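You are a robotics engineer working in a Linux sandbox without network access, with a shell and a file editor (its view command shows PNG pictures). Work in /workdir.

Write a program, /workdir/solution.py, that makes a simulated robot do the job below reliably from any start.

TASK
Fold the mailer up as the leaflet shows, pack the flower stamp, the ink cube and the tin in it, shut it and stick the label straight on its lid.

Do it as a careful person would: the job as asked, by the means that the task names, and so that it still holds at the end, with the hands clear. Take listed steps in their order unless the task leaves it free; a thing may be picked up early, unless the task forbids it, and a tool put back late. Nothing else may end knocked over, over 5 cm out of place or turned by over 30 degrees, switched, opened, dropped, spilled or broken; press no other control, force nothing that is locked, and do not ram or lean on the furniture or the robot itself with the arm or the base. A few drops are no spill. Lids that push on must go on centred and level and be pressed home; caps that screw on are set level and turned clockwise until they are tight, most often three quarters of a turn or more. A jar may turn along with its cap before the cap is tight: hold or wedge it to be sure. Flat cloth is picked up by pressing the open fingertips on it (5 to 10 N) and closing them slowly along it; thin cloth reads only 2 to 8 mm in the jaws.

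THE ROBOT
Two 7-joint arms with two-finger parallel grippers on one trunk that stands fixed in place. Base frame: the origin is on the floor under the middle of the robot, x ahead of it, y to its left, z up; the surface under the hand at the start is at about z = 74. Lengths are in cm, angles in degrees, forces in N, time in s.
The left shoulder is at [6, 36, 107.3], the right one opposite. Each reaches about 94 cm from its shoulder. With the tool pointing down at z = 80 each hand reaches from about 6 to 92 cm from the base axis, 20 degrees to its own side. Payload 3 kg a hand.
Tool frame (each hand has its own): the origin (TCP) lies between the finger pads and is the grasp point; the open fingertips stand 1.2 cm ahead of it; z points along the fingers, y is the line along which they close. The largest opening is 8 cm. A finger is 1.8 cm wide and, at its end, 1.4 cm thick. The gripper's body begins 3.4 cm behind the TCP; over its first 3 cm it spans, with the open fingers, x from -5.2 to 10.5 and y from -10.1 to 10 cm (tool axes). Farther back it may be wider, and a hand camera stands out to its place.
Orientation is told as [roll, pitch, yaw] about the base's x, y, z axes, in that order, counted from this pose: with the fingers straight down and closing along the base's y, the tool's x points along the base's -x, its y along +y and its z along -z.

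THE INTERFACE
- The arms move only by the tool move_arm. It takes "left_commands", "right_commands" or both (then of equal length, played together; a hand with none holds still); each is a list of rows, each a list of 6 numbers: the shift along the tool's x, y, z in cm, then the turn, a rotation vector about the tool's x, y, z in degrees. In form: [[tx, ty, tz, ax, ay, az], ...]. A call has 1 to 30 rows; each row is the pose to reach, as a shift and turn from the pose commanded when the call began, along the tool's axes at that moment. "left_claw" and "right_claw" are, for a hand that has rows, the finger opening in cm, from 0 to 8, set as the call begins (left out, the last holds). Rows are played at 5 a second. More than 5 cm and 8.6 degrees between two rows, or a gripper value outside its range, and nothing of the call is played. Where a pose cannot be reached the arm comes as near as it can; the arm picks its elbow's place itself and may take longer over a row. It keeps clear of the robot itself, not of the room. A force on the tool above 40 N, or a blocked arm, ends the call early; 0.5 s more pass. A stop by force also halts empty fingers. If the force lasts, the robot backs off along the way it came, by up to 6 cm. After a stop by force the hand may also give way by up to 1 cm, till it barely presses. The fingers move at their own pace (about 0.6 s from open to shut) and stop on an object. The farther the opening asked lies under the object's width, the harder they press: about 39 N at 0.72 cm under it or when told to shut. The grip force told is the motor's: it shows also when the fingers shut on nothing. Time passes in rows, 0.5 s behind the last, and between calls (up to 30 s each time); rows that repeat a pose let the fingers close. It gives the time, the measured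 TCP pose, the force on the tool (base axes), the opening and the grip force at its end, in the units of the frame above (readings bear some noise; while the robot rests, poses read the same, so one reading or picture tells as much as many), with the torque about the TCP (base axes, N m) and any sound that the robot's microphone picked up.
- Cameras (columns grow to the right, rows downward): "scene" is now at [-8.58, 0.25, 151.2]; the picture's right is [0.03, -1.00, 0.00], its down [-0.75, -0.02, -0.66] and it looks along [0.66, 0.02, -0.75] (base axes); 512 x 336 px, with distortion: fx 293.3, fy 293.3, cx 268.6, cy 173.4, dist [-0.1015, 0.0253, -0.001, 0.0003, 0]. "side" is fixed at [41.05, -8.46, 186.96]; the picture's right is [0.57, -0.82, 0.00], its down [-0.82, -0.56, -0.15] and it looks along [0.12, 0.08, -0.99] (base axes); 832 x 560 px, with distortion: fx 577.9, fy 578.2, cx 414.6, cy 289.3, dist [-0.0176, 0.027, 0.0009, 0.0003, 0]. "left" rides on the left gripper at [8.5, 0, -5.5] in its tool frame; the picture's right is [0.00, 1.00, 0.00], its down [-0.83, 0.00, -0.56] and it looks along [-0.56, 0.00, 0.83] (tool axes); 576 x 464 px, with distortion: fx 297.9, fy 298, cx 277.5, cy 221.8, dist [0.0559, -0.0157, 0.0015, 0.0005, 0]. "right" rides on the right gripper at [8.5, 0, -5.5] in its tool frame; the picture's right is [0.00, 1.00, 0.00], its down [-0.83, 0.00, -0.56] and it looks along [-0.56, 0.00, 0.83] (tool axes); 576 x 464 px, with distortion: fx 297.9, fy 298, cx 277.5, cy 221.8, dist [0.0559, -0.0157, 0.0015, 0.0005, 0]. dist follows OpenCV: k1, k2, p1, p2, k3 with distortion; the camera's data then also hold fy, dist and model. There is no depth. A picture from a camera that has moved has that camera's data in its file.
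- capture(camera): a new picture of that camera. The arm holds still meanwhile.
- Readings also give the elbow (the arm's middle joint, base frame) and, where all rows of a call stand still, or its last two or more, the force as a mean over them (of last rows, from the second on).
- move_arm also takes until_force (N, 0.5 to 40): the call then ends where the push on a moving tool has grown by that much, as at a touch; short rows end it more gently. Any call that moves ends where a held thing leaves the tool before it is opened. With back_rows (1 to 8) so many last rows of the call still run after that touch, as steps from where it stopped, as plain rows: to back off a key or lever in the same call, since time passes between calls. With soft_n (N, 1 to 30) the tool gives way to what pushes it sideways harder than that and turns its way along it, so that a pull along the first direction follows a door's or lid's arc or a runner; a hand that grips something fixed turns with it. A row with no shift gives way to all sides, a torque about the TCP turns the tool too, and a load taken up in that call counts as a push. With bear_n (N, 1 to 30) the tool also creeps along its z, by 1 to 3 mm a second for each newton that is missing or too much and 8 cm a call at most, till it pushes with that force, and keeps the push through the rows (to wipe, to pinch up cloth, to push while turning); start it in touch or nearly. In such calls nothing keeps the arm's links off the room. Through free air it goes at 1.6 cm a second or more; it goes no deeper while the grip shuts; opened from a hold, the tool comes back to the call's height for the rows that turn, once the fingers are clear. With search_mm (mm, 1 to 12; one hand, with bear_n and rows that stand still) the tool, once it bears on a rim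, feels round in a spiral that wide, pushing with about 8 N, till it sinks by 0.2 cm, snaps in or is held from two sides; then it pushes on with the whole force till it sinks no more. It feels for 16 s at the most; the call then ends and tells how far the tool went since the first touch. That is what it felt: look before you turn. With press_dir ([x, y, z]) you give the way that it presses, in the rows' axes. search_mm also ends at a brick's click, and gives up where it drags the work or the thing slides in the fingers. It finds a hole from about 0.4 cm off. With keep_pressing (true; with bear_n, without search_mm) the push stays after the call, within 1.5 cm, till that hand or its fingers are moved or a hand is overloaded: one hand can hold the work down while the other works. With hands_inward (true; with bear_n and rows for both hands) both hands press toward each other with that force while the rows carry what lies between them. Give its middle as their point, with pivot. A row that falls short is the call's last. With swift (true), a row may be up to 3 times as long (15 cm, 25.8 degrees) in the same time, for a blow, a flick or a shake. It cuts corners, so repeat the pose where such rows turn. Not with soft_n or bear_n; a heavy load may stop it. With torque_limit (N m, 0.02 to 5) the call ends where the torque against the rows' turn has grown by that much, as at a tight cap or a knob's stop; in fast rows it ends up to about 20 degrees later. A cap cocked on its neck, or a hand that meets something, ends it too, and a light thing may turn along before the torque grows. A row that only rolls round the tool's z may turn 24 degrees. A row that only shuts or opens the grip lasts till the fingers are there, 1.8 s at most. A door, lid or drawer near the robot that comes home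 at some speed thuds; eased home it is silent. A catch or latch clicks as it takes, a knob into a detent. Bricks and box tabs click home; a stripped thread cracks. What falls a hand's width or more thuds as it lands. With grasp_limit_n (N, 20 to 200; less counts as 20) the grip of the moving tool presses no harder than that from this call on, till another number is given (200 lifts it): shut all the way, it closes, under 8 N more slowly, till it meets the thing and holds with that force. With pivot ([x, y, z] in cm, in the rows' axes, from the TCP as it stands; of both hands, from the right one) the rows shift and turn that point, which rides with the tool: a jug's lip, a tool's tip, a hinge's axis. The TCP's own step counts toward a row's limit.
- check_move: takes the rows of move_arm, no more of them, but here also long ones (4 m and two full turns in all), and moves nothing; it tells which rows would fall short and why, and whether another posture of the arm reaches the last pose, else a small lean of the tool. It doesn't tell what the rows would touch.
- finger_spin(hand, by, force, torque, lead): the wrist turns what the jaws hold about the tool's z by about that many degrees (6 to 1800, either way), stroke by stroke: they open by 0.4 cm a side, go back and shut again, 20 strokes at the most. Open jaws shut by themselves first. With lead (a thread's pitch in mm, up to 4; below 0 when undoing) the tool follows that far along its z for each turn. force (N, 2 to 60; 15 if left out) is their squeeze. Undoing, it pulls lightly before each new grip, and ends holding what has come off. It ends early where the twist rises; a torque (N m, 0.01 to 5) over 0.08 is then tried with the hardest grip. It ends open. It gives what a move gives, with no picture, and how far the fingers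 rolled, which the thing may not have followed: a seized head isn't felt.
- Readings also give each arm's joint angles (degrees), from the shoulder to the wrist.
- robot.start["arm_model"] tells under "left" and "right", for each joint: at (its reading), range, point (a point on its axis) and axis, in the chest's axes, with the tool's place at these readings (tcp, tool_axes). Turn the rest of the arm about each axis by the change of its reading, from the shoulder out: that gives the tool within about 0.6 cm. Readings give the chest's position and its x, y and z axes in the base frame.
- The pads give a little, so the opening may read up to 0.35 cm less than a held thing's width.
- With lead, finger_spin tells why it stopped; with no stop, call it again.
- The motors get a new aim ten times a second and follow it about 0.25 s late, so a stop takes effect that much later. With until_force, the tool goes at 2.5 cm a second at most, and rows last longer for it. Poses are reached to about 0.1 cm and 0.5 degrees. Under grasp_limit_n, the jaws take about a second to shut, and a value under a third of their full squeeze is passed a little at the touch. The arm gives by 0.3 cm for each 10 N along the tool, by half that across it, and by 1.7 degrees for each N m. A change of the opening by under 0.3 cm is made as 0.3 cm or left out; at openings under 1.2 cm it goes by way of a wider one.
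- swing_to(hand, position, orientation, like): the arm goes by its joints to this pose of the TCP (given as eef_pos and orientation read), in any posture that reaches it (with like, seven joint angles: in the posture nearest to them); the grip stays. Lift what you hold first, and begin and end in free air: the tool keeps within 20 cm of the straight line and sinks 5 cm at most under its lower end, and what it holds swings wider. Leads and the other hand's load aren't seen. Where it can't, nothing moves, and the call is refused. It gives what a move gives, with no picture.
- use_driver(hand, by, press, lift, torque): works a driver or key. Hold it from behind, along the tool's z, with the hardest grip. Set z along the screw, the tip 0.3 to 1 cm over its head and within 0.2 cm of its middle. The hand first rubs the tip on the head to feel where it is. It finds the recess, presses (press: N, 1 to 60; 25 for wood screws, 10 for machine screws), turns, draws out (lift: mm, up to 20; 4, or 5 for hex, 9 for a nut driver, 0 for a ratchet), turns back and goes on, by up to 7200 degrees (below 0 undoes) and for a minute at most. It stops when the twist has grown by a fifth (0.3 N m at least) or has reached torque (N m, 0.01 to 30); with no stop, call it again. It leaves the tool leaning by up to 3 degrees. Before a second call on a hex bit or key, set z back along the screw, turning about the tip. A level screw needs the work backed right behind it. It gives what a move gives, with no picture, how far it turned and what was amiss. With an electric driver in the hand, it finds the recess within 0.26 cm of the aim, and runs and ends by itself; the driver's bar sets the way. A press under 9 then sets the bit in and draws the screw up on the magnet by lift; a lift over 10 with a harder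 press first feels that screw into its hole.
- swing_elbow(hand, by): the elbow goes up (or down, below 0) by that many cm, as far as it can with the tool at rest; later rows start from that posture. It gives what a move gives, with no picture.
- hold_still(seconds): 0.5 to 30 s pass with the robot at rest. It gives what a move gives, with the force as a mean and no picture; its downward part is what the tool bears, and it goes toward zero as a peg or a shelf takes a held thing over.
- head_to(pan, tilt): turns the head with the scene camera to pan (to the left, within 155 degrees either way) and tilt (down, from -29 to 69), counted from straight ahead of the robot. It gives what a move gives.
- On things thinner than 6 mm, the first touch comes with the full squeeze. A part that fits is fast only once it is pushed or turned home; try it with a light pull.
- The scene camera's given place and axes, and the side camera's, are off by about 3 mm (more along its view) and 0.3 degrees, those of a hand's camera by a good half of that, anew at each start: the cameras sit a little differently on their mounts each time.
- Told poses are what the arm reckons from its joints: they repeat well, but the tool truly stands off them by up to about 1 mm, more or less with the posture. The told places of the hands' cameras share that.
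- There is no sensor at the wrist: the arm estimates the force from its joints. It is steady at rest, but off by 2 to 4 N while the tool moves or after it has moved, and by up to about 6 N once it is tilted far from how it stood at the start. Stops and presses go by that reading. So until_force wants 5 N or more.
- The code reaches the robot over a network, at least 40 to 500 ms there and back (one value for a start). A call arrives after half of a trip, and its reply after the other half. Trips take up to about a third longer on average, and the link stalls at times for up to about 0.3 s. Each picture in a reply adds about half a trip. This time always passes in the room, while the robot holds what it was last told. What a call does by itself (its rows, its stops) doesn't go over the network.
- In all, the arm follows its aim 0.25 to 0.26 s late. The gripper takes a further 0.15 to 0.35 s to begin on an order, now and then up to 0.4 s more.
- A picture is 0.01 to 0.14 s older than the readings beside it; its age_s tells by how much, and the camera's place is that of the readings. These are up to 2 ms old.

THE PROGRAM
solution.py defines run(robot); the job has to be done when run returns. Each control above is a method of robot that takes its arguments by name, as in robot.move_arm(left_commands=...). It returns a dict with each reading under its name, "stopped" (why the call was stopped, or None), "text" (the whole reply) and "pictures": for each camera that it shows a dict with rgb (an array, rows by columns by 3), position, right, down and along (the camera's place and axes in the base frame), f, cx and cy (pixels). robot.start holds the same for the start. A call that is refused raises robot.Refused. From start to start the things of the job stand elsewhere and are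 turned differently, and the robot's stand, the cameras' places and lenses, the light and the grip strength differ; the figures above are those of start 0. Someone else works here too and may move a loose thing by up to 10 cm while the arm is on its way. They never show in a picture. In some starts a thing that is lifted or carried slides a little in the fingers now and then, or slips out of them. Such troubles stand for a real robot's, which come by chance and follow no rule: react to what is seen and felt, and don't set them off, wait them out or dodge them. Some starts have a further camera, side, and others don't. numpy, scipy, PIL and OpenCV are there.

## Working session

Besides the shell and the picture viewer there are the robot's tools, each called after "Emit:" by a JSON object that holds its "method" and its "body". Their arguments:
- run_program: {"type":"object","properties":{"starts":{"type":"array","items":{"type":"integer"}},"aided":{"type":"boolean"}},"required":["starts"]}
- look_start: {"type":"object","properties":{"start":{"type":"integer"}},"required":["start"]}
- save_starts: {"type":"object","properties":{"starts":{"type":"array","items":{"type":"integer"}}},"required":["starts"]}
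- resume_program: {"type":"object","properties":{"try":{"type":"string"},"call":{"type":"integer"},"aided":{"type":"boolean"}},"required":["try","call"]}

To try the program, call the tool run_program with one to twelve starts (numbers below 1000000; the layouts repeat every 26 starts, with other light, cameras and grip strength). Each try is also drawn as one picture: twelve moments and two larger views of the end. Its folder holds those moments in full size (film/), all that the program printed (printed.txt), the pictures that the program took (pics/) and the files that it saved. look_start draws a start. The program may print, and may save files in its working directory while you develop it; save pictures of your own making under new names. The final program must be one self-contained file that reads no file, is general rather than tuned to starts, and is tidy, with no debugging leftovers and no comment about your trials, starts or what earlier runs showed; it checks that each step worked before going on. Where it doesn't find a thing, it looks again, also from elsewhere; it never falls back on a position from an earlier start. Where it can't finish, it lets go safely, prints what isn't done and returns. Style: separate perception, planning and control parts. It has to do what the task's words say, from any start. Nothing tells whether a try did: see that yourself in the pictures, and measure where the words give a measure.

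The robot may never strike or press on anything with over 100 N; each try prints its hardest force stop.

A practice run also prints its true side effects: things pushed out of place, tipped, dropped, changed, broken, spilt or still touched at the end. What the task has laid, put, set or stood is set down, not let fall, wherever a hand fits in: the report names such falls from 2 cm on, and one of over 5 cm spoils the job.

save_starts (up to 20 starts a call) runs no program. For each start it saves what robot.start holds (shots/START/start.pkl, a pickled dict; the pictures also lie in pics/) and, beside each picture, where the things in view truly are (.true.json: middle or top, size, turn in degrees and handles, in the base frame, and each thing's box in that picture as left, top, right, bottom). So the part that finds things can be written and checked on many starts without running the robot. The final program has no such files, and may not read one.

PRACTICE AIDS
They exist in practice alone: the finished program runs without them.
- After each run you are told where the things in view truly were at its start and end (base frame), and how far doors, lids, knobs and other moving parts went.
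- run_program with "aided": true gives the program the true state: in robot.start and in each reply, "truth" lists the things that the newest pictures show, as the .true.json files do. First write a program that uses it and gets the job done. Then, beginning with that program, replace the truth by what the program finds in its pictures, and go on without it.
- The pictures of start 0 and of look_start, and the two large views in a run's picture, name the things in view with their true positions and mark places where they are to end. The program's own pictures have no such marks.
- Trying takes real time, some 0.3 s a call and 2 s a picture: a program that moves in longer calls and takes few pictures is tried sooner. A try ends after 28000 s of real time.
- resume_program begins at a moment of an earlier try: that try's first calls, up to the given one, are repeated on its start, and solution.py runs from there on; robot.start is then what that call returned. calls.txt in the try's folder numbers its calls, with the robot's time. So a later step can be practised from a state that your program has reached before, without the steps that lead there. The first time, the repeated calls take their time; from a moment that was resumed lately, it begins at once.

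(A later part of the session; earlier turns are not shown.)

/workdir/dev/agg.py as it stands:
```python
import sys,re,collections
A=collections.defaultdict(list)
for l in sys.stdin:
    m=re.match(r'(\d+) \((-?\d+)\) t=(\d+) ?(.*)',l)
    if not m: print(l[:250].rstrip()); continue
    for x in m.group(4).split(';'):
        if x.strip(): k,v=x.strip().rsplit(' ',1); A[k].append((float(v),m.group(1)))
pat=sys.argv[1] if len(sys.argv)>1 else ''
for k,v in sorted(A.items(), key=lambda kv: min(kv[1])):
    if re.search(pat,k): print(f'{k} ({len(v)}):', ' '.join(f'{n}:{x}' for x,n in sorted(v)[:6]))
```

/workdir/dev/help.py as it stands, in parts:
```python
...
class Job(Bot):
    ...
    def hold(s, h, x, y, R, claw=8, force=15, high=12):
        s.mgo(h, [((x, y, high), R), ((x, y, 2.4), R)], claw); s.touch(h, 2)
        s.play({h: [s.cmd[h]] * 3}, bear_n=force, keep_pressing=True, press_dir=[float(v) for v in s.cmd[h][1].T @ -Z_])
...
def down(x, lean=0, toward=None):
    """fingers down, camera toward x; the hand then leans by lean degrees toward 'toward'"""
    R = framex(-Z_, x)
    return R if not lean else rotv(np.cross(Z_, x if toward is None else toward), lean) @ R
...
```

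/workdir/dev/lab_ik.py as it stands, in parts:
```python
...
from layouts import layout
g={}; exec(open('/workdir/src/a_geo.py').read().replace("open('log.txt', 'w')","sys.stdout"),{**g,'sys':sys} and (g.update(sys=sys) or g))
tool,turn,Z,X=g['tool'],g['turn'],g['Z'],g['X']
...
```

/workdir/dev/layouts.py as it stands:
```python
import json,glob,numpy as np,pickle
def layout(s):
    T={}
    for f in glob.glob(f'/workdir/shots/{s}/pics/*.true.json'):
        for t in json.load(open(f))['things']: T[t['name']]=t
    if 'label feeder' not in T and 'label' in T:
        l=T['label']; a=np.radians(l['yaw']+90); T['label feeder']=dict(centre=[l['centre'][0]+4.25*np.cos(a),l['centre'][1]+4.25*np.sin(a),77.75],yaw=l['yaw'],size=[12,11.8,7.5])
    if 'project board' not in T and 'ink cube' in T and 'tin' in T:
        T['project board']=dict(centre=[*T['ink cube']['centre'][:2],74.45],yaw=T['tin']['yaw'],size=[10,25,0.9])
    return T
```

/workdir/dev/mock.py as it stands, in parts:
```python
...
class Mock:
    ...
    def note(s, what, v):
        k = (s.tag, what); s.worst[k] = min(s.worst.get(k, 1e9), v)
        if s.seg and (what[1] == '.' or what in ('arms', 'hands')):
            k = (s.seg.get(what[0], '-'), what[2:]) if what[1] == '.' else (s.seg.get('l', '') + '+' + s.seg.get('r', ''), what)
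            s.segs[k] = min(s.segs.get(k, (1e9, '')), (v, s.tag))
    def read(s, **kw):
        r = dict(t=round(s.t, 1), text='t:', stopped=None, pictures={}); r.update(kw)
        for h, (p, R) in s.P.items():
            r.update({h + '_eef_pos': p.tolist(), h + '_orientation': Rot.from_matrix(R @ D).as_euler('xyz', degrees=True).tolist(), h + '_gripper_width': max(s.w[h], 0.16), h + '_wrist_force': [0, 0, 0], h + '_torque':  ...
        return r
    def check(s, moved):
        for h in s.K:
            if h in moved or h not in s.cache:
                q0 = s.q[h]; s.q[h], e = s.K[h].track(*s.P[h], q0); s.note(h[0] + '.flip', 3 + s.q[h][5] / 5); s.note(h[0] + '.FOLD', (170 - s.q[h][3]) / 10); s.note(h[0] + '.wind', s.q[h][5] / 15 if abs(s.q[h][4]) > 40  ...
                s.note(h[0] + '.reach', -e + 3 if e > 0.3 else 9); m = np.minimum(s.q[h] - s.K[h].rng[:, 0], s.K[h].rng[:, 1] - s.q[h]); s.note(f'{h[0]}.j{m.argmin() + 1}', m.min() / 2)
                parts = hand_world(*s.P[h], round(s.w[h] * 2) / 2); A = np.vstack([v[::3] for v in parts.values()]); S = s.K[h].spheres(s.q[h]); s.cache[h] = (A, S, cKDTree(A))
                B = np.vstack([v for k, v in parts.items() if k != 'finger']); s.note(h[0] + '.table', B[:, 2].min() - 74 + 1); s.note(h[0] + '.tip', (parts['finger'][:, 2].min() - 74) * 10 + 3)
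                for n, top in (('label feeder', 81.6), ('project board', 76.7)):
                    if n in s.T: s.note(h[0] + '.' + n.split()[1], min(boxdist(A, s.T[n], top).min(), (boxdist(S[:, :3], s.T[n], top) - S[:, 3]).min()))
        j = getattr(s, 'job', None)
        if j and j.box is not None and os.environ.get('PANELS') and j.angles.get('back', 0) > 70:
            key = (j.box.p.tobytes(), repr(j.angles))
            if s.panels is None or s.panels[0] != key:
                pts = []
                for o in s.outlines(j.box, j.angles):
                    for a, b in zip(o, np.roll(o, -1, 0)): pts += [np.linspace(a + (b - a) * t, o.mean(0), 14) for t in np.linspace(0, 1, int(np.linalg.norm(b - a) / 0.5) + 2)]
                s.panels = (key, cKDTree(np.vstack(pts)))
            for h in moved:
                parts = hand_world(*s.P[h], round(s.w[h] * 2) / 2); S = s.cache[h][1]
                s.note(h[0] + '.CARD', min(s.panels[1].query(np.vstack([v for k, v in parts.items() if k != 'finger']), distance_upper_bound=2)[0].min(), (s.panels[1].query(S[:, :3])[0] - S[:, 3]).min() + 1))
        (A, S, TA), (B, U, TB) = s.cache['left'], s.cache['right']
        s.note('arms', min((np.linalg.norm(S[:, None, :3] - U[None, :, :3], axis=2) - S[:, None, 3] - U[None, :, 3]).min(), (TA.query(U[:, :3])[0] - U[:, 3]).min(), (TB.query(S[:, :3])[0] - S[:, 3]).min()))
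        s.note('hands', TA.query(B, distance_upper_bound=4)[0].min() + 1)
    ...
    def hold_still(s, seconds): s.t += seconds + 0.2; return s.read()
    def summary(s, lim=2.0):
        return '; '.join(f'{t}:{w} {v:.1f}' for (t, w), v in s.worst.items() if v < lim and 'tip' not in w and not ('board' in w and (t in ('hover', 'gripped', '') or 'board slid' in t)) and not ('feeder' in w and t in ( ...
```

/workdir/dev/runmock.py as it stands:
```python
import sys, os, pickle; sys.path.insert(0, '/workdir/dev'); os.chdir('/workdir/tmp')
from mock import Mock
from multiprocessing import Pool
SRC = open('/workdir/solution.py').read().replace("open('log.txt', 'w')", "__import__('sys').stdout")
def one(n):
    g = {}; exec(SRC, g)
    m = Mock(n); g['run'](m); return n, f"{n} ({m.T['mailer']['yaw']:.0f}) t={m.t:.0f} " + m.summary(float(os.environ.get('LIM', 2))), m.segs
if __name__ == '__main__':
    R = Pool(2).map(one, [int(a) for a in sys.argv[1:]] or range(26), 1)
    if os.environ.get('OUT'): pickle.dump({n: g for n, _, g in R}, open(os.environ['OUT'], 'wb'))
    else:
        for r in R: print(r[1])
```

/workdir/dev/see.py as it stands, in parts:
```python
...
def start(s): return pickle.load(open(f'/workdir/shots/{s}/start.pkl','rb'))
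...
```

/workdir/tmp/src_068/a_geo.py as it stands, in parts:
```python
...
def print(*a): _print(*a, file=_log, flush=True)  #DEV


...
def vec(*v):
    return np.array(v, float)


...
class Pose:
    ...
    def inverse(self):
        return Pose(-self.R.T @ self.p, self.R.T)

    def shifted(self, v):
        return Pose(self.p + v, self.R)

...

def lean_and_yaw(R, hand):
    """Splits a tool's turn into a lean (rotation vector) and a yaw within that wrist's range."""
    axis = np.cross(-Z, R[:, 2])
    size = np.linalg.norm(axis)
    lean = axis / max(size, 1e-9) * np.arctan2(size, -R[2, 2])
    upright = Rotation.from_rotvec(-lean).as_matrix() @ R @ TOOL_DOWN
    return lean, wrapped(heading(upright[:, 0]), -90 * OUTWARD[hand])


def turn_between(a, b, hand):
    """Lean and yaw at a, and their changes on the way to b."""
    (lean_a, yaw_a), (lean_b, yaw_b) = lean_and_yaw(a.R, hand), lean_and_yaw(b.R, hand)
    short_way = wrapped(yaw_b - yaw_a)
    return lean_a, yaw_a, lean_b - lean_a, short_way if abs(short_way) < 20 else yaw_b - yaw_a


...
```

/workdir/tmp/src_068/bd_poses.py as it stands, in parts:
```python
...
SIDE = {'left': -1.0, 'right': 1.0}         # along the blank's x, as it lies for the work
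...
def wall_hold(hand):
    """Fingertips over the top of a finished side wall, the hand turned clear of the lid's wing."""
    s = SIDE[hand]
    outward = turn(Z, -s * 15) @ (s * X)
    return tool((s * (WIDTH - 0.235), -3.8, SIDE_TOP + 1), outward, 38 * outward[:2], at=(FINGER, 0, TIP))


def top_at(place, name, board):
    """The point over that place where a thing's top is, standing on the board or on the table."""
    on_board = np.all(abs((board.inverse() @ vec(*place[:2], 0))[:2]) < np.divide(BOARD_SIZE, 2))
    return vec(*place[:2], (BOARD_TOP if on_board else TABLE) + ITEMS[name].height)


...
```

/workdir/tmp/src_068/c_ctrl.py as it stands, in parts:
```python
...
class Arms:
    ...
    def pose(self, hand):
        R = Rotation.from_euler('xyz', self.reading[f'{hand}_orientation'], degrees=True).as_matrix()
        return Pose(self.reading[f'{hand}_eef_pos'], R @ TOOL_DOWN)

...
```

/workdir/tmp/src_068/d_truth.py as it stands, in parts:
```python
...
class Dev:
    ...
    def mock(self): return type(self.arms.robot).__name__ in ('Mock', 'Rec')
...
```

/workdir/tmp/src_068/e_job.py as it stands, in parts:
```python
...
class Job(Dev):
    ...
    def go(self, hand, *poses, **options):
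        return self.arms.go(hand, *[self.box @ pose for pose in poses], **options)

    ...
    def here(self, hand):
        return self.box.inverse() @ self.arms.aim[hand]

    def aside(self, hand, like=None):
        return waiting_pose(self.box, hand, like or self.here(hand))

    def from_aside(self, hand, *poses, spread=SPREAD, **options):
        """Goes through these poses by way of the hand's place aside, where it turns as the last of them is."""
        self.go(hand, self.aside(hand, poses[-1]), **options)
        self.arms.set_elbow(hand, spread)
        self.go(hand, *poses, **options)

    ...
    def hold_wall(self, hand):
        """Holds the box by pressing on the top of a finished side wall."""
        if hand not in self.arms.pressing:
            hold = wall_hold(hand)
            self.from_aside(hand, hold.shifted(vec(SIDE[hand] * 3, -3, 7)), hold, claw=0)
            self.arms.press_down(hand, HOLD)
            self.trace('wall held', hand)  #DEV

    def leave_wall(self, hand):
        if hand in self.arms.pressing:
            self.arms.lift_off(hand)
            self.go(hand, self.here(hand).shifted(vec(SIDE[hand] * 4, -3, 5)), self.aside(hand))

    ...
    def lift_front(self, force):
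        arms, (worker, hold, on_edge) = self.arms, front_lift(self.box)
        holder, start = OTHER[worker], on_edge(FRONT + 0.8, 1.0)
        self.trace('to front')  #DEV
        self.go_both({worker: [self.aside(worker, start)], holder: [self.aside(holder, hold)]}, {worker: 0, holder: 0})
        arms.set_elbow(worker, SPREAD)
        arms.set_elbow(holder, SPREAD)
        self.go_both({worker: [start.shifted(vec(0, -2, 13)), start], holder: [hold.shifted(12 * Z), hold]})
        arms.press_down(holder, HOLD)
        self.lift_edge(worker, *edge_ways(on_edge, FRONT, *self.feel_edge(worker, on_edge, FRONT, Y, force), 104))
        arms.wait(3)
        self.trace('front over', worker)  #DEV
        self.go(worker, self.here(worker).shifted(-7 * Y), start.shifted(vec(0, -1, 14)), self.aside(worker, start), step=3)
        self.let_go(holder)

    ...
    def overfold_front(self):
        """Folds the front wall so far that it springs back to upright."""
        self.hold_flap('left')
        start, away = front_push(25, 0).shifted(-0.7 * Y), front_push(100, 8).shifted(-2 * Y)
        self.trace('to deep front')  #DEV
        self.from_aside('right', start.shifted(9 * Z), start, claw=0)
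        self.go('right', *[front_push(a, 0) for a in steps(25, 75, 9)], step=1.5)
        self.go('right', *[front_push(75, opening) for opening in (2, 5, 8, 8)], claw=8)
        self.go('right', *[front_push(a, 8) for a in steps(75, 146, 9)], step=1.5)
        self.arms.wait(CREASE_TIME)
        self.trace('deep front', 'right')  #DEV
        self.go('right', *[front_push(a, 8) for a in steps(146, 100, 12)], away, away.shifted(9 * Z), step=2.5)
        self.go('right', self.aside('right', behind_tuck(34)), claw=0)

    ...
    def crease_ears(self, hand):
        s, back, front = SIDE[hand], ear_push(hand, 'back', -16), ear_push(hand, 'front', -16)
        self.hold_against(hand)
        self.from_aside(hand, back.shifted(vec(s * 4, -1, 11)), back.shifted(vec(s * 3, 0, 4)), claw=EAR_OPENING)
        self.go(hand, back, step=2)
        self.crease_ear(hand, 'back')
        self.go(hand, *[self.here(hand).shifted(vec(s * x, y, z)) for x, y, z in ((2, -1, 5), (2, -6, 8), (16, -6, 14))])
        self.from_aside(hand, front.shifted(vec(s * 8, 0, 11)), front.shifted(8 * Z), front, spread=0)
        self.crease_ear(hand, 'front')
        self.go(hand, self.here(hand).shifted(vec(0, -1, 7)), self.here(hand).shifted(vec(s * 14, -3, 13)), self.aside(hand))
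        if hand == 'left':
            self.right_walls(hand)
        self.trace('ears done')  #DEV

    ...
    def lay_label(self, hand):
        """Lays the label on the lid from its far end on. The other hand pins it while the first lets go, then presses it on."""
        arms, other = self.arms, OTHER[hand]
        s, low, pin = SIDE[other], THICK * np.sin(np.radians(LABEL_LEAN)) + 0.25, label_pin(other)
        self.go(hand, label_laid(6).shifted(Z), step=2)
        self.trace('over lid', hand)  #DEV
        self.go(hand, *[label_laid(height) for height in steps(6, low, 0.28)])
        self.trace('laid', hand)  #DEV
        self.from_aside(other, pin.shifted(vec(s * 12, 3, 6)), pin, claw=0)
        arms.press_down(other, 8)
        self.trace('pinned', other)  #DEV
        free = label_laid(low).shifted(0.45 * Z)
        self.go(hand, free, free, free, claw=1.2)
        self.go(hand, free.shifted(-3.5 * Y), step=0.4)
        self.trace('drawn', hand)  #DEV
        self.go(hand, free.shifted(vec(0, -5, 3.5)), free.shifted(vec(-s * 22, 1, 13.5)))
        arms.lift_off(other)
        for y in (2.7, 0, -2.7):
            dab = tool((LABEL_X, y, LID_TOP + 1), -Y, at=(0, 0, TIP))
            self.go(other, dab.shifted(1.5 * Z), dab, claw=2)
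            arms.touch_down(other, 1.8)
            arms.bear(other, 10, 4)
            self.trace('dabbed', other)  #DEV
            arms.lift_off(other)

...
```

```bash
cd /workdir; grep ">>" runs/068_start0/log.txt; cat dev/arms.py; python3 - <<'E'
import pickle,numpy as np
np.set_printoptions(precision=1,suppress=True)
s=pickle.load(open('shots/0/start.pkl','rb'))
m=s['arm_model']['left']
for k in ('at','point','axis','tcp'): print(k,np.array(m[k]).tolist())
print(s['text'][-900:])
E
```

```text
   >> 21.9 c15 ["left hand out of reach, approached as far as the arm can: row 1 (row 1: the arm would meet the robot's body; short by 1.3 cm and 0.0 degrees)"]
   >> 82.5 c65 ["left hand out of reach, approached as far as the arm can: row 1 (row 1: the arm would meet the robot's body; short by 3.9 cm and 7.0 degrees)"]
import sys, pickle, numpy as np
sys.path.insert(0, '/workdir/dev')
from chk import *
np.set_printoptions(precision=1, suppress=True, linewidth=200)
NAMES = ['upper', 'elbow', 'fore', 'wrist', 'bulge', 'bar']
def gap(K, ql, qr, wl=5, wr=5):
    S = {h: K[h].spheres(np.array(q, float)) for h, q in (('left', ql), ('right', qr))}
    d = np.linalg.norm(S['left'][:, None, :3] - S['right'][None, :, :3], axis=2) - S['left'][:, None, 3] - S['right'][None, :, 3]
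    i, j = np.unravel_index(d.argmin(), d.shape); out = [(round(d.min(), 1), 'l.' + NAMES[i // 12], 'r.' + NAMES[j // 12])]
    for a, b, q, w in (('left', 'right', ql, wl), ('right', 'left', qr, wr)):
        p, R, *_ = K[a].fk(np.array(q, float))
        for k, P in hand_world(p, R, w).items():
            e = cKDTree(P).query(S[b][:, :3])[0] - S[b][:, 3]; out.append((round(e.min(), 1), a[0] + '.' + k, b[0] + '.' + NAMES[e.argmin() // 12]))
    return sorted(out)[:3]
if __name__ == '__main__':
    for n, ql, qr in [(0, [13, 17, 32, 139, -20, 27, 63], [18, 24, 5, 144, 53, 10, -119]), (1, [-11, 19, 47, 145, -35, 24, 68], [21, 26, 10, 141, 45, 8, -104]),
        (4, [51, 25, -4, 116, -11, 51, 57], [20, 23, -4, 145, 59, 15, -133]), (16, [-78, -40, 118, 142, 85, 46, -30], [26, 25, 21, 146, 69, -2, -103]),
        (19, [19, 21, 25, 125, -32, 47, 51], [53, 21, -19, 152, 101, 14, -136])]:
        st = pickle.load(open(f'/workdir/shots/{n}/start.pkl', 'rb')); K = {h: Kin(st['arm_model'][h]) for h in ('left', 'right')}
        print(n, gap(K, ql, qr))
        for h, q in (('left', ql), ('right', qr)):
            p, R, pts, axs = K[h].fk(np.array(q, float)); print('  ', h, 'tcp', p, 'top', p - R[:, 2] * 20.7, 'wrist', pts[4], 'elbow', pts[3], 'bulge', axs[5] * K[h].side)
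    print(K['left'].rng, K['left'].pt, K['left'].ax, K['left'].at)
at [2.2, -13.16, 6.11, 132.88, 1.63, 60.23, 7.34]
point [[6.0, 36.0, 0.0], [6.0, 36.0, 0.0], [-1.19, 36.28, 30.77], [6.76, 35.09, 32.64], [43.85, 30.07, 20.72], [43.85, 30.07, 20.72], [52.57, 28.94, 10.02]]
axis [[0.0, 0.0, -1.0], [0.0383, 0.9993, 0.0], [0.2275, -0.0087, -0.9737], [0.1417, 0.9896, 0.0242], [-0.8608, 0.1111, 0.4967], [0.1278, 0.9918, -0.0005], [0.0002, 0.0004, 1.0]]
tcp [52.57, 28.94, 0.02]
t: 0.0
left_eef_pos: [52.59, 28.95, 107.3]
left_orientation: [0.0, 0.0, 0.0]
left_wrist_force: [0.0, 0.0, 0.0]
left_torque: [0.0, 0.0, 0.0]
left_gripper_width: 8.0
left_finger_force: 0.0
left_joint angles: [2.2, -13.2, 6.1, 132.9, 1.6, 60.2, 7.3]
left_elbow: [6.68, 35.1, 139.9]
right_eef_pos: [55.54, -11.48, 104.83]
right_orientation: [0.0, 0.0, 0.1]
right_wrist_force: [0.0, 0.0, 0.0]
right_torque: [0.0, 0.0, 0.0]
right_gripper_width: 8.0
right_finger_force: 0.1
right_joint angles: [21.9, 2.1, 4.4, 119.4, -0.2, 58.5, 26.4]
right_elbow: [14.49, -31.9, 138.6]
chest position: [0.02, -0.01, 107.29]
chest axes: [[1.0, 0.0004, 0.0], [-0.0004, 1.0, 0.0], [0.0, 0.0, 1.0]]
head pan, tilt: [1.8, 48.6]
```

View /workdir/runs/068_start0/film.png

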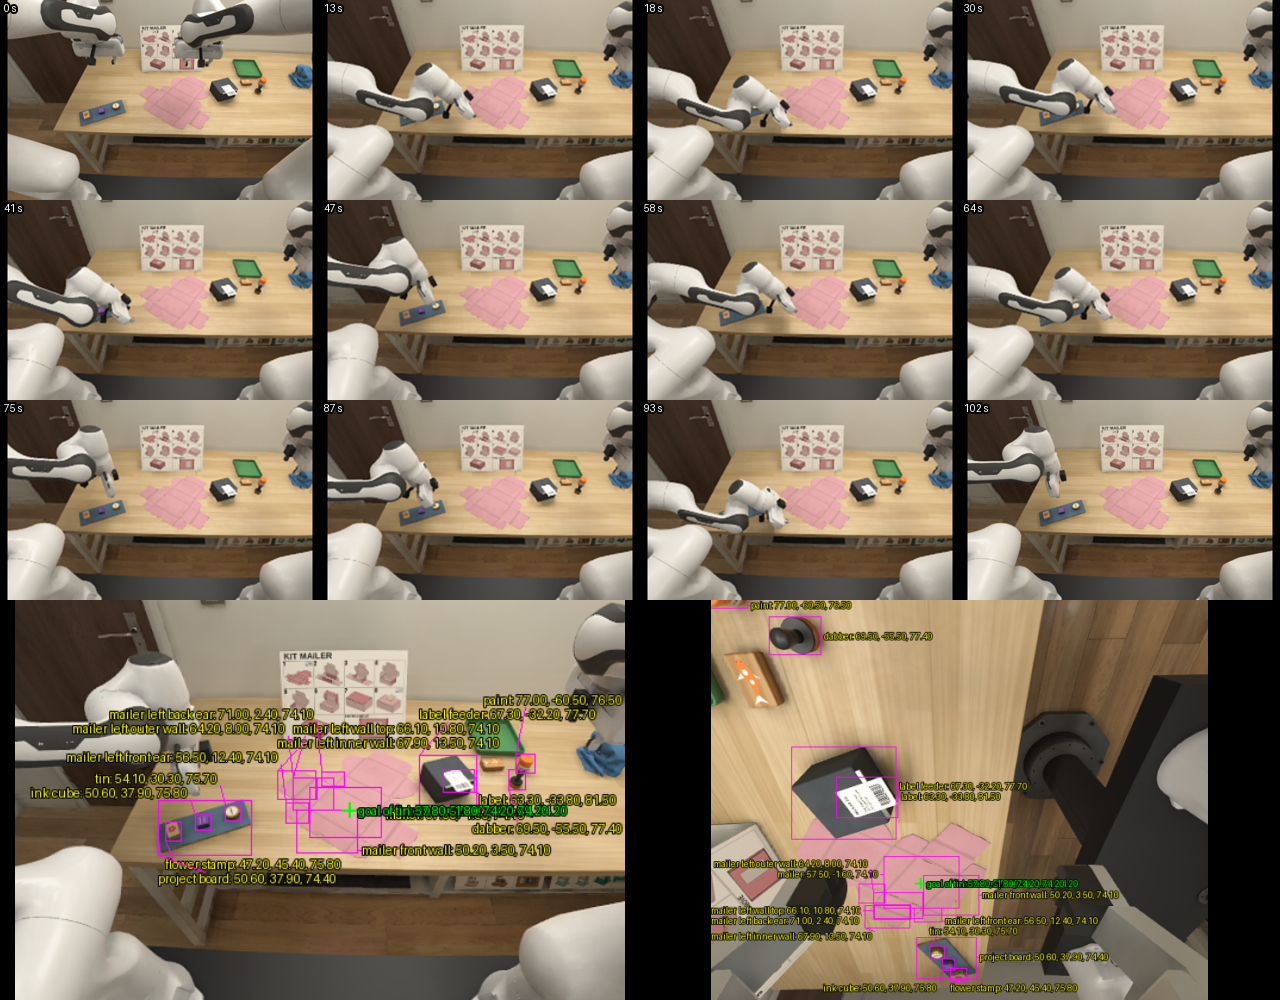

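```bash
cd /workdir; sed -i "s/(170 - s.q\[h\]\[3\]) \/ 10/(min(172, 184 + 23 * min(np.sin(np.radians(s.q[h][4])), 0)) - s.q[h][3]) \/ 4/" dev/mock.py; python3 - <<'E'
import re
def sub(f,a,b):
    t=open(f).read(); assert t.count(a)==1,(f,a,t.count(a)); open(f,'w').write(t.replace(a,b))
sub('src/a_geo.py','''def turn_between(a, b, hand):''','''def righted(pose, share):
    """The pose with that share of its lean taken out."""
    return Pose(pose.p, Rotation.from_rotvec(-share * lean_of(pose.R)).as_matrix() @ pose.R)


def turn_between(a, b, hand):''')
sub('src/a_geo.py','''def lean_and_yaw(R, hand):
    """Splits a tool's turn into a lean (rotation vector) and a yaw within that wrist's range."""
    axis = np.cross(-Z, R[:, 2])
    size = np.linalg.norm(axis)
    lean = axis / max(size, 1e-9) * np.arctan2(size, -R[2, 2])
''','''def lean_of(R):
    """The rotation vector by which a tool leans from pointing down."""
    axis = np.cross(-Z, R[:, 2])
    size = np.linalg.norm(axis)
    return axis / max(size, 1e-9) * np.arctan2(size, -R[2, 2])


def lean_and_yaw(R, hand):
    """Splits a tool's turn into a lean and a yaw within that wrist's range."""
    lean = lean_of(R)
''')
sub('src/e_job.py','''            self.from_aside(hand, hold.shifted(vec(SIDE[hand] * 3, -3, 7)), hold, claw=0)''','''            self.from_aside(hand, off_wall(hand), hold, claw=0)''')
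sub('src/e_job.py','''            self.go(hand, self.here(hand).shifted(vec(SIDE[hand] * 4, -3, 5)), self.aside(hand))''','''            self.go(hand, off_wall(hand), self.aside(hand))''')
sub('src/bd_poses.py','''def top_at(''','''def off_wall(hand):
    """On the way from that hold. A hand that went on leaning would fold its arm up against the shoulder."""
    return righted(wall_hold(hand).shifted(vec(SIDE[hand] * 3, -3, 7)), 0.5)


def top_at(''')
sub('src/e_job.py','''        self.go(hand, *[self.here(hand).shifted(vec(s * x, y, z)) for x, y, z in ((2, -1, 5), (2, -6, 8), (16, -6, 14))])
''','''        self.go(hand, *[righted(self.here(hand).shifted(vec(s * x, y, z)), share)
                        for x, y, z, share in ((2, -1, 5, 0), (2, -6, 8, 0.5), (10, -6, 14, 1))])
''')
sub('src/e_job.py','''free.shifted(vec(-s * 22, 1, 13.5)))''','''righted(free.shifted(vec(-s * 22, 1, 13.5)), 0.4))''')
E
./build all;  PANELS=1 OMP_NUM_THREADS=1 LIM=1.2 python3 dev/runmock.py > tmp/m.txt; python3 dev/agg.py 'FOLD|wind|flip|j[0-9]|reach|CARD|arms|hands' < tmp/m.txt
```

```text
drawn:l.FOLD (14): 13:-3.0 23:-2.7 9:-2.4 18:-2.2 16:-2.0 1:-1.3
released:l.FOLD (15): 13:-2.1 23:-1.3 9:-1.0 18:-0.8 16:-0.7 6:-0.4
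slid:l.FOLD (15): 13:-2.1 23:-1.3 9:-1.0 18:-0.8 16:-0.7 6:-0.4
wing 155:l.FOLD (15): 13:-2.1 23:-1.3 9:-1.0 16:-0.7 18:-0.7 6:-0.4
to front:l.FOLD (3): 13:-1.7 16:-1.5 7:0.6
front over:l.FOLD (3): 16:-1.7 13:-1.5 7:0.2
to deep front:r.FOLD (11): 24:-1.4 5:-1.0 8:-0.6 4:-0.3 3:-0.1 18:0.5
lid 86:l.FOLD (9): 13:-1.3 23:-0.9 16:-0.4 9:0.1 18:0.3 6:0.7
deep front:r.FOLD (8): 24:-1.0 5:-0.7 8:-0.2 4:0.1 3:0.2 18:0.9
drawn:r.FOLD (11): 3:-1.0 15:-0.8 4:-0.8 5:-0.6 11:-0.4 25:-0.4
front ear back:l.FOLD (9): 13:-0.8 7:-0.5 23:0.1 16:0.3 19:0.3 9:0.7
opened:l.FOLD (8): 16:-0.7 1:0.1 23:0.6 9:0.8 2:0.9 0:1.1
to tin:l.FOLD (3): 19:-0.7 9:-0.7 16:-0.2
back ear back:l.wind (3): 13:-0.5 23:-0.4 16:-0.3
at front ear:l.wind (3): 13:-0.5 16:-0.3 23:-0.3
front over:r.FOLD (3): 19:-0.5 14:0.3 20:1.2
placed:r.FOLD (10): 24:-0.5 5:-0.5 8:-0.1 4:0.4 18:0.5 3:0.5
down:r.FOLD (10): 5:-0.5 24:-0.3 8:-0.1 18:0.4 19:0.4 4:0.5
on lid:l.FOLD (5): 13:-0.4 23:-0.2 16:0.3 9:0.9 18:1.1
hover:l.FOLD (5): 19:-0.4 9:-0.1 16:0.5 13:0.6 14:1.1
gripped:l.FOLD (5): 19:-0.4 9:-0.2 16:0.4 13:0.5 14:1.1
back ear back:l.FOLD (7): 13:-0.3 7:-0.2 19:0.5 23:0.7 16:0.9 9:0.9
to front:r.FOLD (2): 19:-0.1 14:0.2
swung:r.FOLD (1): 19:-0.1
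at back ear:l.CARD (26): 0:0.0 1:0.0 10:0.0 11:0.0 12:0.0 13:0.0
deep back ear:l.CARD (26): 0:0.0 1:0.0 10:0.0 11:0.0 12:0.0 13:0.0
free:l.CARD (26): 0:0.0 1:0.0 10:0.0 11:0.0 12:0.0 13:0.0
raised 90:l.CARD (26): 0:0.0 1:0.0 10:0.0 11:0.0 12:0.0 13:0.0
upright:l.CARD (26): 0:0.0 1:0.0 10:0.0 11:0.0 12:0.0 13:0.0
down:l.CARD (26): 0:0.0 1:0.0 10:0.0 11:0.0 12:0.0 13:0.0
rolled:l.CARD (26): 0:0.0 1:0.0 10:0.0 11:0.0 12:0.0 13:0.0
pressed:l.CARD (26): 0:0.0 1:0.0 10:0.0 11:0.0 12:0.0 13:0.0
rocked 6:l.CARD (26): 0:0.0 1:0.0 10:0.0 11:0.0 12:0.0 13:0.0
rocked -6:l.CARD (26): 0:0.0 1:0.0 10:0.0 11:0.0 12:0.0 13:0.0
squeezed:l.CARD (26): 0:0.0 1:0.0 10:0.0 11:0.0 12:0.0 13:0.0
at back ear:r.CARD (26): 0:0.0 1:0.0 10:0.0 11:0.0 12:0.0 13:0.0
deep back ear:r.CARD (26): 0:0.0 1:0.0 10:0.0 11:0.0 12:0.0 13:0.0
free:r.CARD (26): 0:0.0 1:0.0 10:0.0 11:0.0 12:0.0 13:0.0
raised 90:r.CARD (26): 0:0.0 1:0.0 10:0.0 11:0.0 12:0.0 13:0.0
upright:r.CARD (26): 0:0.0 1:0.0 10:0.0 11:0.0 12:0.0 13:0.0
down:r.CARD (26): 0:0.0 1:0.0 10:0.0 11:0.0 12:0.0 13:0.0
rolled:r.CARD (26): 0:0.0 1:0.0 10:0.0 11:0.0 12:0.0 13:0.0
pressed:r.CARD (26): 0:0.0 1:0.0 10:0.0 11:0.0 12:0.0 13:0.0
to wing:r.CARD (26): 0:0.0 1:0.0 10:0.0 11:0.0 12:0.0 13:0.0
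to wing:l.CARD (26): 0:0.0 1:0.0 10:0.0 11:0.0 12:0.0 13:0.0
creased:l.CARD (26): 0:0.0 1:0.0 10:0.0 11:0.0 12:0.0 13:0.0
on lid:r.CARD (26): 0:0.0 1:0.0 10:0.0 11:0.0 12:0.0 13:0.0
lid 86:r.CARD (26): 0:0.0 1:0.0 10:0.0 11:0.0 12:0.0 13:0.0
lid pressed:r.CARD (26): 0:0.0 1:0.0 10:0.0 11:0.0 12:0.0 13:0.0
wall taken:l.CARD (7): 11:0.0 19:0.0 7:0.0 5:0.2 20:0.4 21:0.8
pinched:r.j7 (1): 12:0.0
wall taken:r.CARD (4): 13:0.0 24:0.0 5:0.5 8:0.5
64:l.FOLD (2): 13:0.0 16:0.0
to flower stamp:l.FOLD (2): 13:-0.0 14:0.8
swung:r.j5 (1): 4:0.0
rocked 6:r.CARD (26): 0:0.1 1:0.1 10:0.1 11:0.1 12:0.1 13:0.1
rocked -6:r.CARD (26): 0:0.1 1:0.1 10:0.1 11:0.1 12:0.1 13:0.1
squeezed:r.CARD (26): 0:0.1 1:0.1 10:0.1 11:0.1 12:0.1 13:0.1
wing 155:r.CARD (26): 0:0.1 1:0.1 10:0.1 11:0.1 12:0.1 13:0.1
wing 155:l.CARD (26): 0:0.1 1:0.1 10:0.1 11:0.1 12:0.1 13:0.1
lower:r.CARD (26): 0:0.1 1:0.1 10:0.1 11:0.1 12:0.1 13:0.1
to pinch:r.j7 (1): 12:0.1
drawn:l.wind (12): 16:0.1 23:0.2 13:0.5 1:0.6 7:0.6 20:0.7
beside:l.CARD (26): 0:0.2 1:0.2 10:0.2 11:0.2 12:0.2 13:0.2
at front ear:r.CARD (26): 0:0.3 1:0.3 10:0.3 11:0.3 12:0.3 13:0.3
wall taken:l.FOLD (2): 13:0.3 23:1.2
back ear back:r.j7 (1): 13:0.3
back ear back:l.j4 (2): 13:0.4 7:0.5
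drawn:l.j4 (2): 13:0.4 23:0.5
front over:r.j7 (1): 23:0.4
away:l.CARD (26): 0:0.5 1:0.5 10:0.5 11:0.5 12:0.5 13:0.5
at front ear:l.CARD (26): 0:0.5 1:0.5 10:0.5 11:0.5 12:0.5 13:0.5
wall held:r.CARD (26): 0:0.5 1:0.5 10:0.5 11:0.5 12:0.5 13:0.5
shut:r.wind (6): 19:0.5 4:0.7 3:0.9 15:1.0 2:1.0 25:1.0
on edge:l.CARD (26): 0:0.6 1:0.6 10:0.6 11:0.6 12:0.6 13:0.6
shut:r.FOLD (1): 19:0.6
drawn:r.wind (11): 22:0.6 3:0.7 5:0.7 11:0.8 0:0.9 15:0.9
edge beyond 0.05 floor 0.08:l.FOLD (2): 16:0.7 13:0.9
pinched:r.wind (7): 4:0.7 19:0.8 15:1.0 2:1.0 3:1.0 25:1.1
swung:l.wind (1): 10:0.8
swung:r.j4 (1): 19:0.8
at label:r.j5 (1): 4:0.8
opened:l.CARD (26): 0:0.9 1:0.9 10:0.9 11:0.9 12:0.9 13:0.9
pinched:l.wind (2): 10:0.9 13:1.2
at label:l.wind (1): 10:0.9
behind:l.FOLD (2): 13:0.9 16:0.9
swung:r.wind (3): 19:0.9 4:0.9 3:1.2
to ink cube:l.FOLD (2): 19:0.9 16:1.1
pinched:r.j5 (1): 4:0.9
deep front ear:r.CARD (26): 0:1.0 1:1.0 10:1.0 11:1.0 12:1.0 13:1.0
laid:hands (26): 0:1.0 11:1.0 12:1.0 15:1.0 19:1.0 2:1.0
at front ear:r.j7 (1): 13:1.0
on edge:l.FOLD (1): 13:1.0
pinned:l.FOLD (1): 13:1.0
beside:l.FOLD (2): 23:1.0 9:1.2
slid:l.CARD (26): 0:1.1 1:1.1 10:1.1 11:1.1 12:1.1 13:1.1
shut:l.wind (1): 10:1.1
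lower:r.wind (3): 13:1.1 15:1.2 4:1.2
creased:l.FOLD (1): 13:1.1
pinched:r.FOLD (1): 24:1.1
deep front ear:l.CARD (26): 0:1.2 1:1.2 10:1.2 11:1.2 12:1.2 13:1.2
front ear back:l.CARD (26): 0:1.2 1:1.2 10:1.2 11:1.2 12:1.2 13:1.2
lower:l.FOLD (1): 13:1.2
on lid:r.wind (1): 13:1.2
lid 86:r.wind (1): 13:1.2
64:r.FOLD (1): 19:1.2
at label:r.FOLD (1): 19:1.2
shut:r.j5 (1): 4:1.2
free:l.FOLD (1): 7:1.2
```

```bash
cd /workdir; python3 - <<'E'
t=open('dev/mock.py').read()
t=t.replace("k = (s.tag, what); s.worst[k] = min(s.worst.get(k, 1e9), v)","""k = (s.tag, what)
        if os.environ.get('WHY') and os.environ['WHY'] in what and v < s.worst.get(k, 1e9) and getattr(s, 'job', None) and s.job.box is not None:
            h = 'left' if what[0] == 'l' else 'right'; p, R = s.P[h]; f = sys._getframe(); names = []
            while f: names.append(f.f_code.co_name); f = f.f_back
            names = [n for n in names[3:] if n not in ('move_arm', '_play', 'move', 'go', 'shift')][:2]
            s.why = {**getattr(s, 'why', {}), k: (v, f"{names} box{s.job.box.p[:2].round(0)} p{(s.job.box.inverse() @ p).round(0)} lean{np.degrees(np.arcsin(-s.job.box.R.T @ R[:, 2]))[:2].round(0)} q{np.int32(s.q[h])}")}
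        s.worst[k] = min(s.worst.get(k, 1e9), v)""")
t=t.replace("    def summary(s, lim=2.0):\n","    def summary(s, lim=2.0):\n        if os.environ.get('WHY'): return ''.join(f'\\n   {t}:{w} {v:.1f} {x}' for (t, w), (v, x) in s.why.items() if v < lim)\n")
open('dev/mock.py','w').write(t)
E
WHY=FOLD OMP_NUM_THREADS=1 LIM=0.3 python3 dev/runmock.py 13 16 24 19 3 7
```

```text
13 (-105) t=855 
   to front:l.FOLD -1.7 ['go_both', 'lift_front'] box[45. 12.] p[ -5. -16.  15.] lean[0. 0.] q[-92  52 107 169 -66  56  60]
   64:l.FOLD 0.0 ['lift_edge', 'lift_front'] box[45. 12.] p[ -5. -13.   6.] lean[-0. -0.] q[-64  41  73 161 -84  39  70]
   front over:l.FOLD -1.5 ['lift_front', '<lambda>'] box[45. 12.] p[ -5. -14.  11.] lean[-8. -3.] q[-86  40  89 168 -73  33  58]
   back ear back:l.FOLD -0.3 ['from_aside', 'crease_ears'] box[44. 10.] p[-18.  -6.  15.] lean[-6. -6.] q[ 11 -18   4 173  18  18  37]
   front ear back:l.FOLD -0.8 ['right_walls', 'crease_ears'] box[44. 10.] p[-18.  -8.  15.] lean[0. 0.] q[-106   47  106  166  -62   51   57]
   released:l.FOLD -2.1 ['leave_wall', 'fold_side'] box[40. 10.] p[-11.  -7.  16.] lean[-18.  -5.] q[-102   72   92  169  -79   54  -16]
   slid:l.FOLD -2.1 ['from_aside', 'hold_wall'] box[40. 10.] p[-11.  -7.  16.] lean[-18.  -5.] q[-102   64   94  170  -74   47  -18]
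   to flower stamp:l.FOLD -0.0 ['take', 'pack_item'] box[44. 10.] p[-34. -10.  13.] lean[0. 0.] q[-126   44   96  162  -67   48   21]
   wing 155:l.FOLD -2.1 ['leave_wall', 'sweep_wing'] box[40. 10.] p[-11.  -7.  16.] lean[-18.  -5.] q[-102   61   94  170  -73   44  -18]
   on lid:l.FOLD -0.4 ['press_lid', 'attempt'] box[40. 10.] p[ -5. -10.   9.] lean[-0.  0.] q[-64  34  84 163 -72  36  -8]
   lid 86:l.FOLD -1.3 ['press_lid', 'attempt'] box[40. 10.] p[ -8. -10.  14.] lean[-0.  0.] q[-88  43 104 168 -64  47 -19]
   drawn:l.FOLD -3.0 ['lay_label', 'stick_label'] box[40. 10.] p[-20.  -2.  22.] lean[ -0. -31.] q[ 51 -52 -60 173 -89  35 -28]
16 (-102) t=859 
   to front:l.FOLD -1.5 ['go_both', 'lift_front'] box[41.  7.] p[ -5. -16.  15.] lean[0. 0.] q[-80  49 108 169 -64  53  75]
   64:l.FOLD 0.0 ['lift_edge', 'lift_front'] box[41.  7.] p[ -5. -13.   6.] lean[-0. -0.] q[-50  35  71 161 -81  34  84]
   front over:l.FOLD -1.7 ['lift_front', '<lambda>'] box[41.  7.] p[ -5. -14.  11.] lean[-8. -2.] q[-75  31  92 169 -69  25  72]
   front ear back:l.FOLD 0.3 ['right_walls', 'crease_ears'] box[42.  7.] p[-18.  -8.  15.] lean[0. 0.] q[-100   41  105  163  -59   47   45]
   released:l.FOLD -0.7 ['leave_wall', 'fold_side'] box[46. 17.] p[-11.  -7.  16.] lean[-18.  -5.] q[-107   69   91  164  -75   53  -22]
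   slid:l.FOLD -0.7 ['from_aside', 'hold_wall'] box[46. 16.] p[-11.  -7.  16.] lean[-18.  -5.] q[-107   70   91  164  -76   54  -22]
   opened:l.FOLD -0.7 ['from_aside', 'hold_wall'] box[46. 17.] p[-11.  -7.  16.] lean[-18.  -5.] q[-107   69   91  164  -75   52  -22]
   to tin:l.FOLD -0.2 ['take', 'pack_item'] box[46. 17.] p[-20.  -7.  13.] lean[-0.  0.] q[-111   49   95  162  -71   52   14]
   wing 155:l.FOLD -0.7 ['leave_wall', 'sweep_wing'] box[46. 17.] p[-11.  -7.  16.] lean[-18.  -5.] q[-107   68   91  164  -74   51  -23]
   on lid:l.FOLD 0.3 ['press_lid', 'attempt'] box[46. 17.] p[ -5. -10.   9.] lean[-0.  0.] q[-74  39  82 160 -74  41 -14]
   lid 86:l.FOLD -0.4 ['press_lid', 'attempt'] box[46. 17.] p[ -8. -10.  14.] lean[-0.  0.] q[-95  44 100 164 -65  49 -25]
   drawn:l.FOLD -2.0 ['lay_label', 'stick_label'] box[46. 17.] p[-20.  -2.  22.] lean[  0. -31.] q[ 12 -25 -30 170 -66   3 -43]
24 (-32) t=867 
   placed:r.FOLD -0.5 ['from_aside', 'take_front'] box[ 45. -13.] p[ 8. -8. 14.] lean[18. -0.] q[-91  62  87 163 -75  46 -24]
   down:r.FOLD -0.3 ['leave_front', 'crease_back'] box[ 44. -13.] p[10. -7. 14.] lean[18. -0.] q[-95  58  89 163 -70  43 -30]
   to deep front:r.FOLD -1.4 ['from_aside', 'overfold_front'] box[ 45. -13.] p[  4. -13.  12.] lean[10. -0.] q[-81  47  90 167 -75  38 -10]
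   deep front:r.FOLD -1.0 ['overfold_front', 'persist'] box[ 45. -13.] p[  4. -12.  13.] lean[10. -0.] q[-83  44  94 166 -69  37 -14]
   drawn:l.FOLD 0.1 ['lay_label', 'stick_label'] box[47.  0.] p[-20.  -2.  22.] lean[  0. -31.] q[ 46 -20 -31 161 -75  17  -6]
19 (-81) t=868 
   to front:r.FOLD -0.1 ['go_both', 'lift_front'] box[41. -3.] p[  9. -13.  16.] lean[0. 0.] q[-74  50 105 163 -63  56  77]
   front over:r.FOLD -0.5 ['lift_front', '<lambda>'] box[41. -3.] p[  5. -14.  11.] lean[ 8. -2.] q[-60  32  87 164 -70  26  83]
   hover:l.FOLD -0.4 ['take', 'pack_item'] box[47.  4.] p[-31. -14.   5.] lean[ 1. 11.] q[-103   78   76  162  -89   81 -122]
   gripped:l.FOLD -0.4 ['carry', 'set_in'] box[47.  4.] p[-31. -14.   6.] lean[ 1. 11.] q[-103   78   77  162  -88   81 -122]
   to tin:l.FOLD -0.7 ['take', 'pack_item'] box[47.  4.] p[-31. -14.  10.] lean[ 1. 11.] q[-106   78   87  164  -80   85 -123]
   swung:r.FOLD -0.1 ['peel_label', 'fetch_label'] box[47.  8.] p[45. -8. 13.] lean[ 13. -49.] q[ 13 -12 -22 172 148  32 -82]
3 (-177) t=844 
   to deep front:r.FOLD -0.1 ['from_aside', 'overfold_front'] box[ 46. -10.] p[  4. -13.  12.] lean[10. -0.] q[-70  51  86 162 -78  42  -4]
   deep front:r.FOLD 0.2 ['overfold_front', 'persist'] box[ 46. -10.] p[  4. -12.  13.] lean[10. -0.] q[-72  49  89 161 -73  42  -7]
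   drawn:r.FOLD -1.0 ['lay_label', 'stick_label'] box[46. -2.] p[24. -2. 22.] lean[  0. -31.] q[  25  -22  -21  166  -72   10 -197]
7 (-105) t=849 
   front over:l.FOLD 0.2 ['lift_front', '<lambda>'] box[41.  0.] p[ -5. -14.  11.] lean[-8. -3.] q[-54  37  84 161 -73  30  81]
   back ear back:l.FOLD -0.2 ['from_aside', 'crease_ears'] box[42.  3.] p[-18.  -6.  15.] lean[-6. -6.] q[ 21 -17   8 172  16  16  51]
   front ear back:l.FOLD -0.5 ['right_walls', 'crease_ears'] box[42.  3.] p[-18.  -8.  15.] lean[0. 0.] q[-90  49 103 165 -65  54  72]
   released:l.FOLD 0.1 ['leave_wall', 'fold_side'] box[47. 12.] p[-11.  -7.  16.] lean[-18.  -5.] q[-95  62  90 161 -74  45 -14]
   slid:l.FOLD 0.1 ['from_aside', 'hold_wall'] box[47. 12.] p[-11.  -7.  16.] lean[-18.  -5.] q[-95  64  90 161 -75  47 -13]
   wing 155:l.FOLD 0.1 ['leave_wall', 'sweep_wing'] box[47. 12.] p[-11.  -7.  16.] lean[-18.  -5.] q[-95  73  89 161 -80  55 -11]
   drawn:l.FOLD -1.3 ['lay_label', 'stick_label'] box[47. 12.] p[-20.  -2.  22.] lean[  0. -31.] q[ 25 -24 -33 166 -76   8 -25]/workdir/dev/mock.py:38: RuntimeWarning: invalid value encountered in arcsin
  s.why = {**getattr(s, 'why', {}), k: (v, f"{names} box{s.job.box.p[:2].round(0)} p{(s.job.box.inverse() @ p).round(0)} lean{np.degrees(np.arcsin(-s.job.box.R.T @ R[:, 2]))[:2].round(0)} q{np.int32(s.q[h])}")}
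/workdir/dev/mock.py:38: RuntimeWarning: invalid value encountered in arcsin
  s.why = {**getattr(s, 'why', {}), k: (v, f"{names} box{s.job.box.p[:2].round(0)} p{(s.job.box.inverse() @ p).round(0)} lean{np.degrees(np.arcsin(-s.job.box.R.T @ R[:, 2]))[:2].round(0)} q{np.int32(s.q[h])}")}
```

```bash
cd /workdir; cat dev/tilts.py; python3 - <<'E'
def sub(f,a,b):
    t=open(f).read(); assert t.count(a)==1,(f,a,t.count(a)); open(f,'w').write(t.replace(a,b))
sub('src/bd_poses.py','shifted(vec(SIDE[hand] * 3, -3, 7)), 0.5)','shifted(vec(SIDE[hand] * 6, 0, 4)), 0.55)')
sub('src/e_job.py','[start.shifted(vec(0, -2, 13)), start]','[start.shifted(vec(0, 1, 7)), start]')
sub('src/e_job.py','self.here(worker).shifted(-7 * Y), start.shifted(vec(0, -1, 14)), self.aside','self.here(worker).shifted(-6 * Y), start.shifted(7 * Z), self.aside')
sub('src/e_job.py',"self.from_aside('right', start.shifted(9 * Z), start, claw=0)","self.from_aside('right', righted(start.shifted(5 * Z), 1), start, claw=0)")
sub('src/e_job.py',"away, away.shifted(9 * Z), step=2.5)","away, righted(away.shifted(5 * Z), 1), step=2.5)")
E
./build all; for t in 30 45 60; do TILT=$t OUT=/workdir/tmp/seg$t.pkl OMP_NUM_THREADS=1 python3 dev/runmock.py >/dev/null 2>&1; done
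```

```text
import pickle, sys, numpy as np
T = [int(a) for a in sys.argv[1:]]; D = {t: pickle.load(open(f'/workdir/tmp/tilt{t}.pkl', 'rb')) for t in T}
segs = list(dict.fromkeys(k[0] for d in D.values() for g in d.values() for k in g))
for seg in segs:
    row = []
    for t in T:
        W = {}
        for n, g in D[t].items():
            for (sg, what), (v, tag) in g.items():
                if sg == seg and what not in ('tip', 'table', 'board', 'hands'): W.setdefault(what, []).append(v)
        row.append(' '.join(f'{w[:5]}{min(v):.1f}x{sum(x < 1.5 for x in v)}' for w, v in W.items() if min(v) < 1.5 or (w == 'arms' and min(v) < 4)) or 'ok')
    if '+' not in seg or set(row) != {'ok'}: print(seg, '\n   ' + '\n   '.join(f'{t}: {r}' for t, r in zip(T, row)) if '+' not in seg else ' | '.join(row))
```

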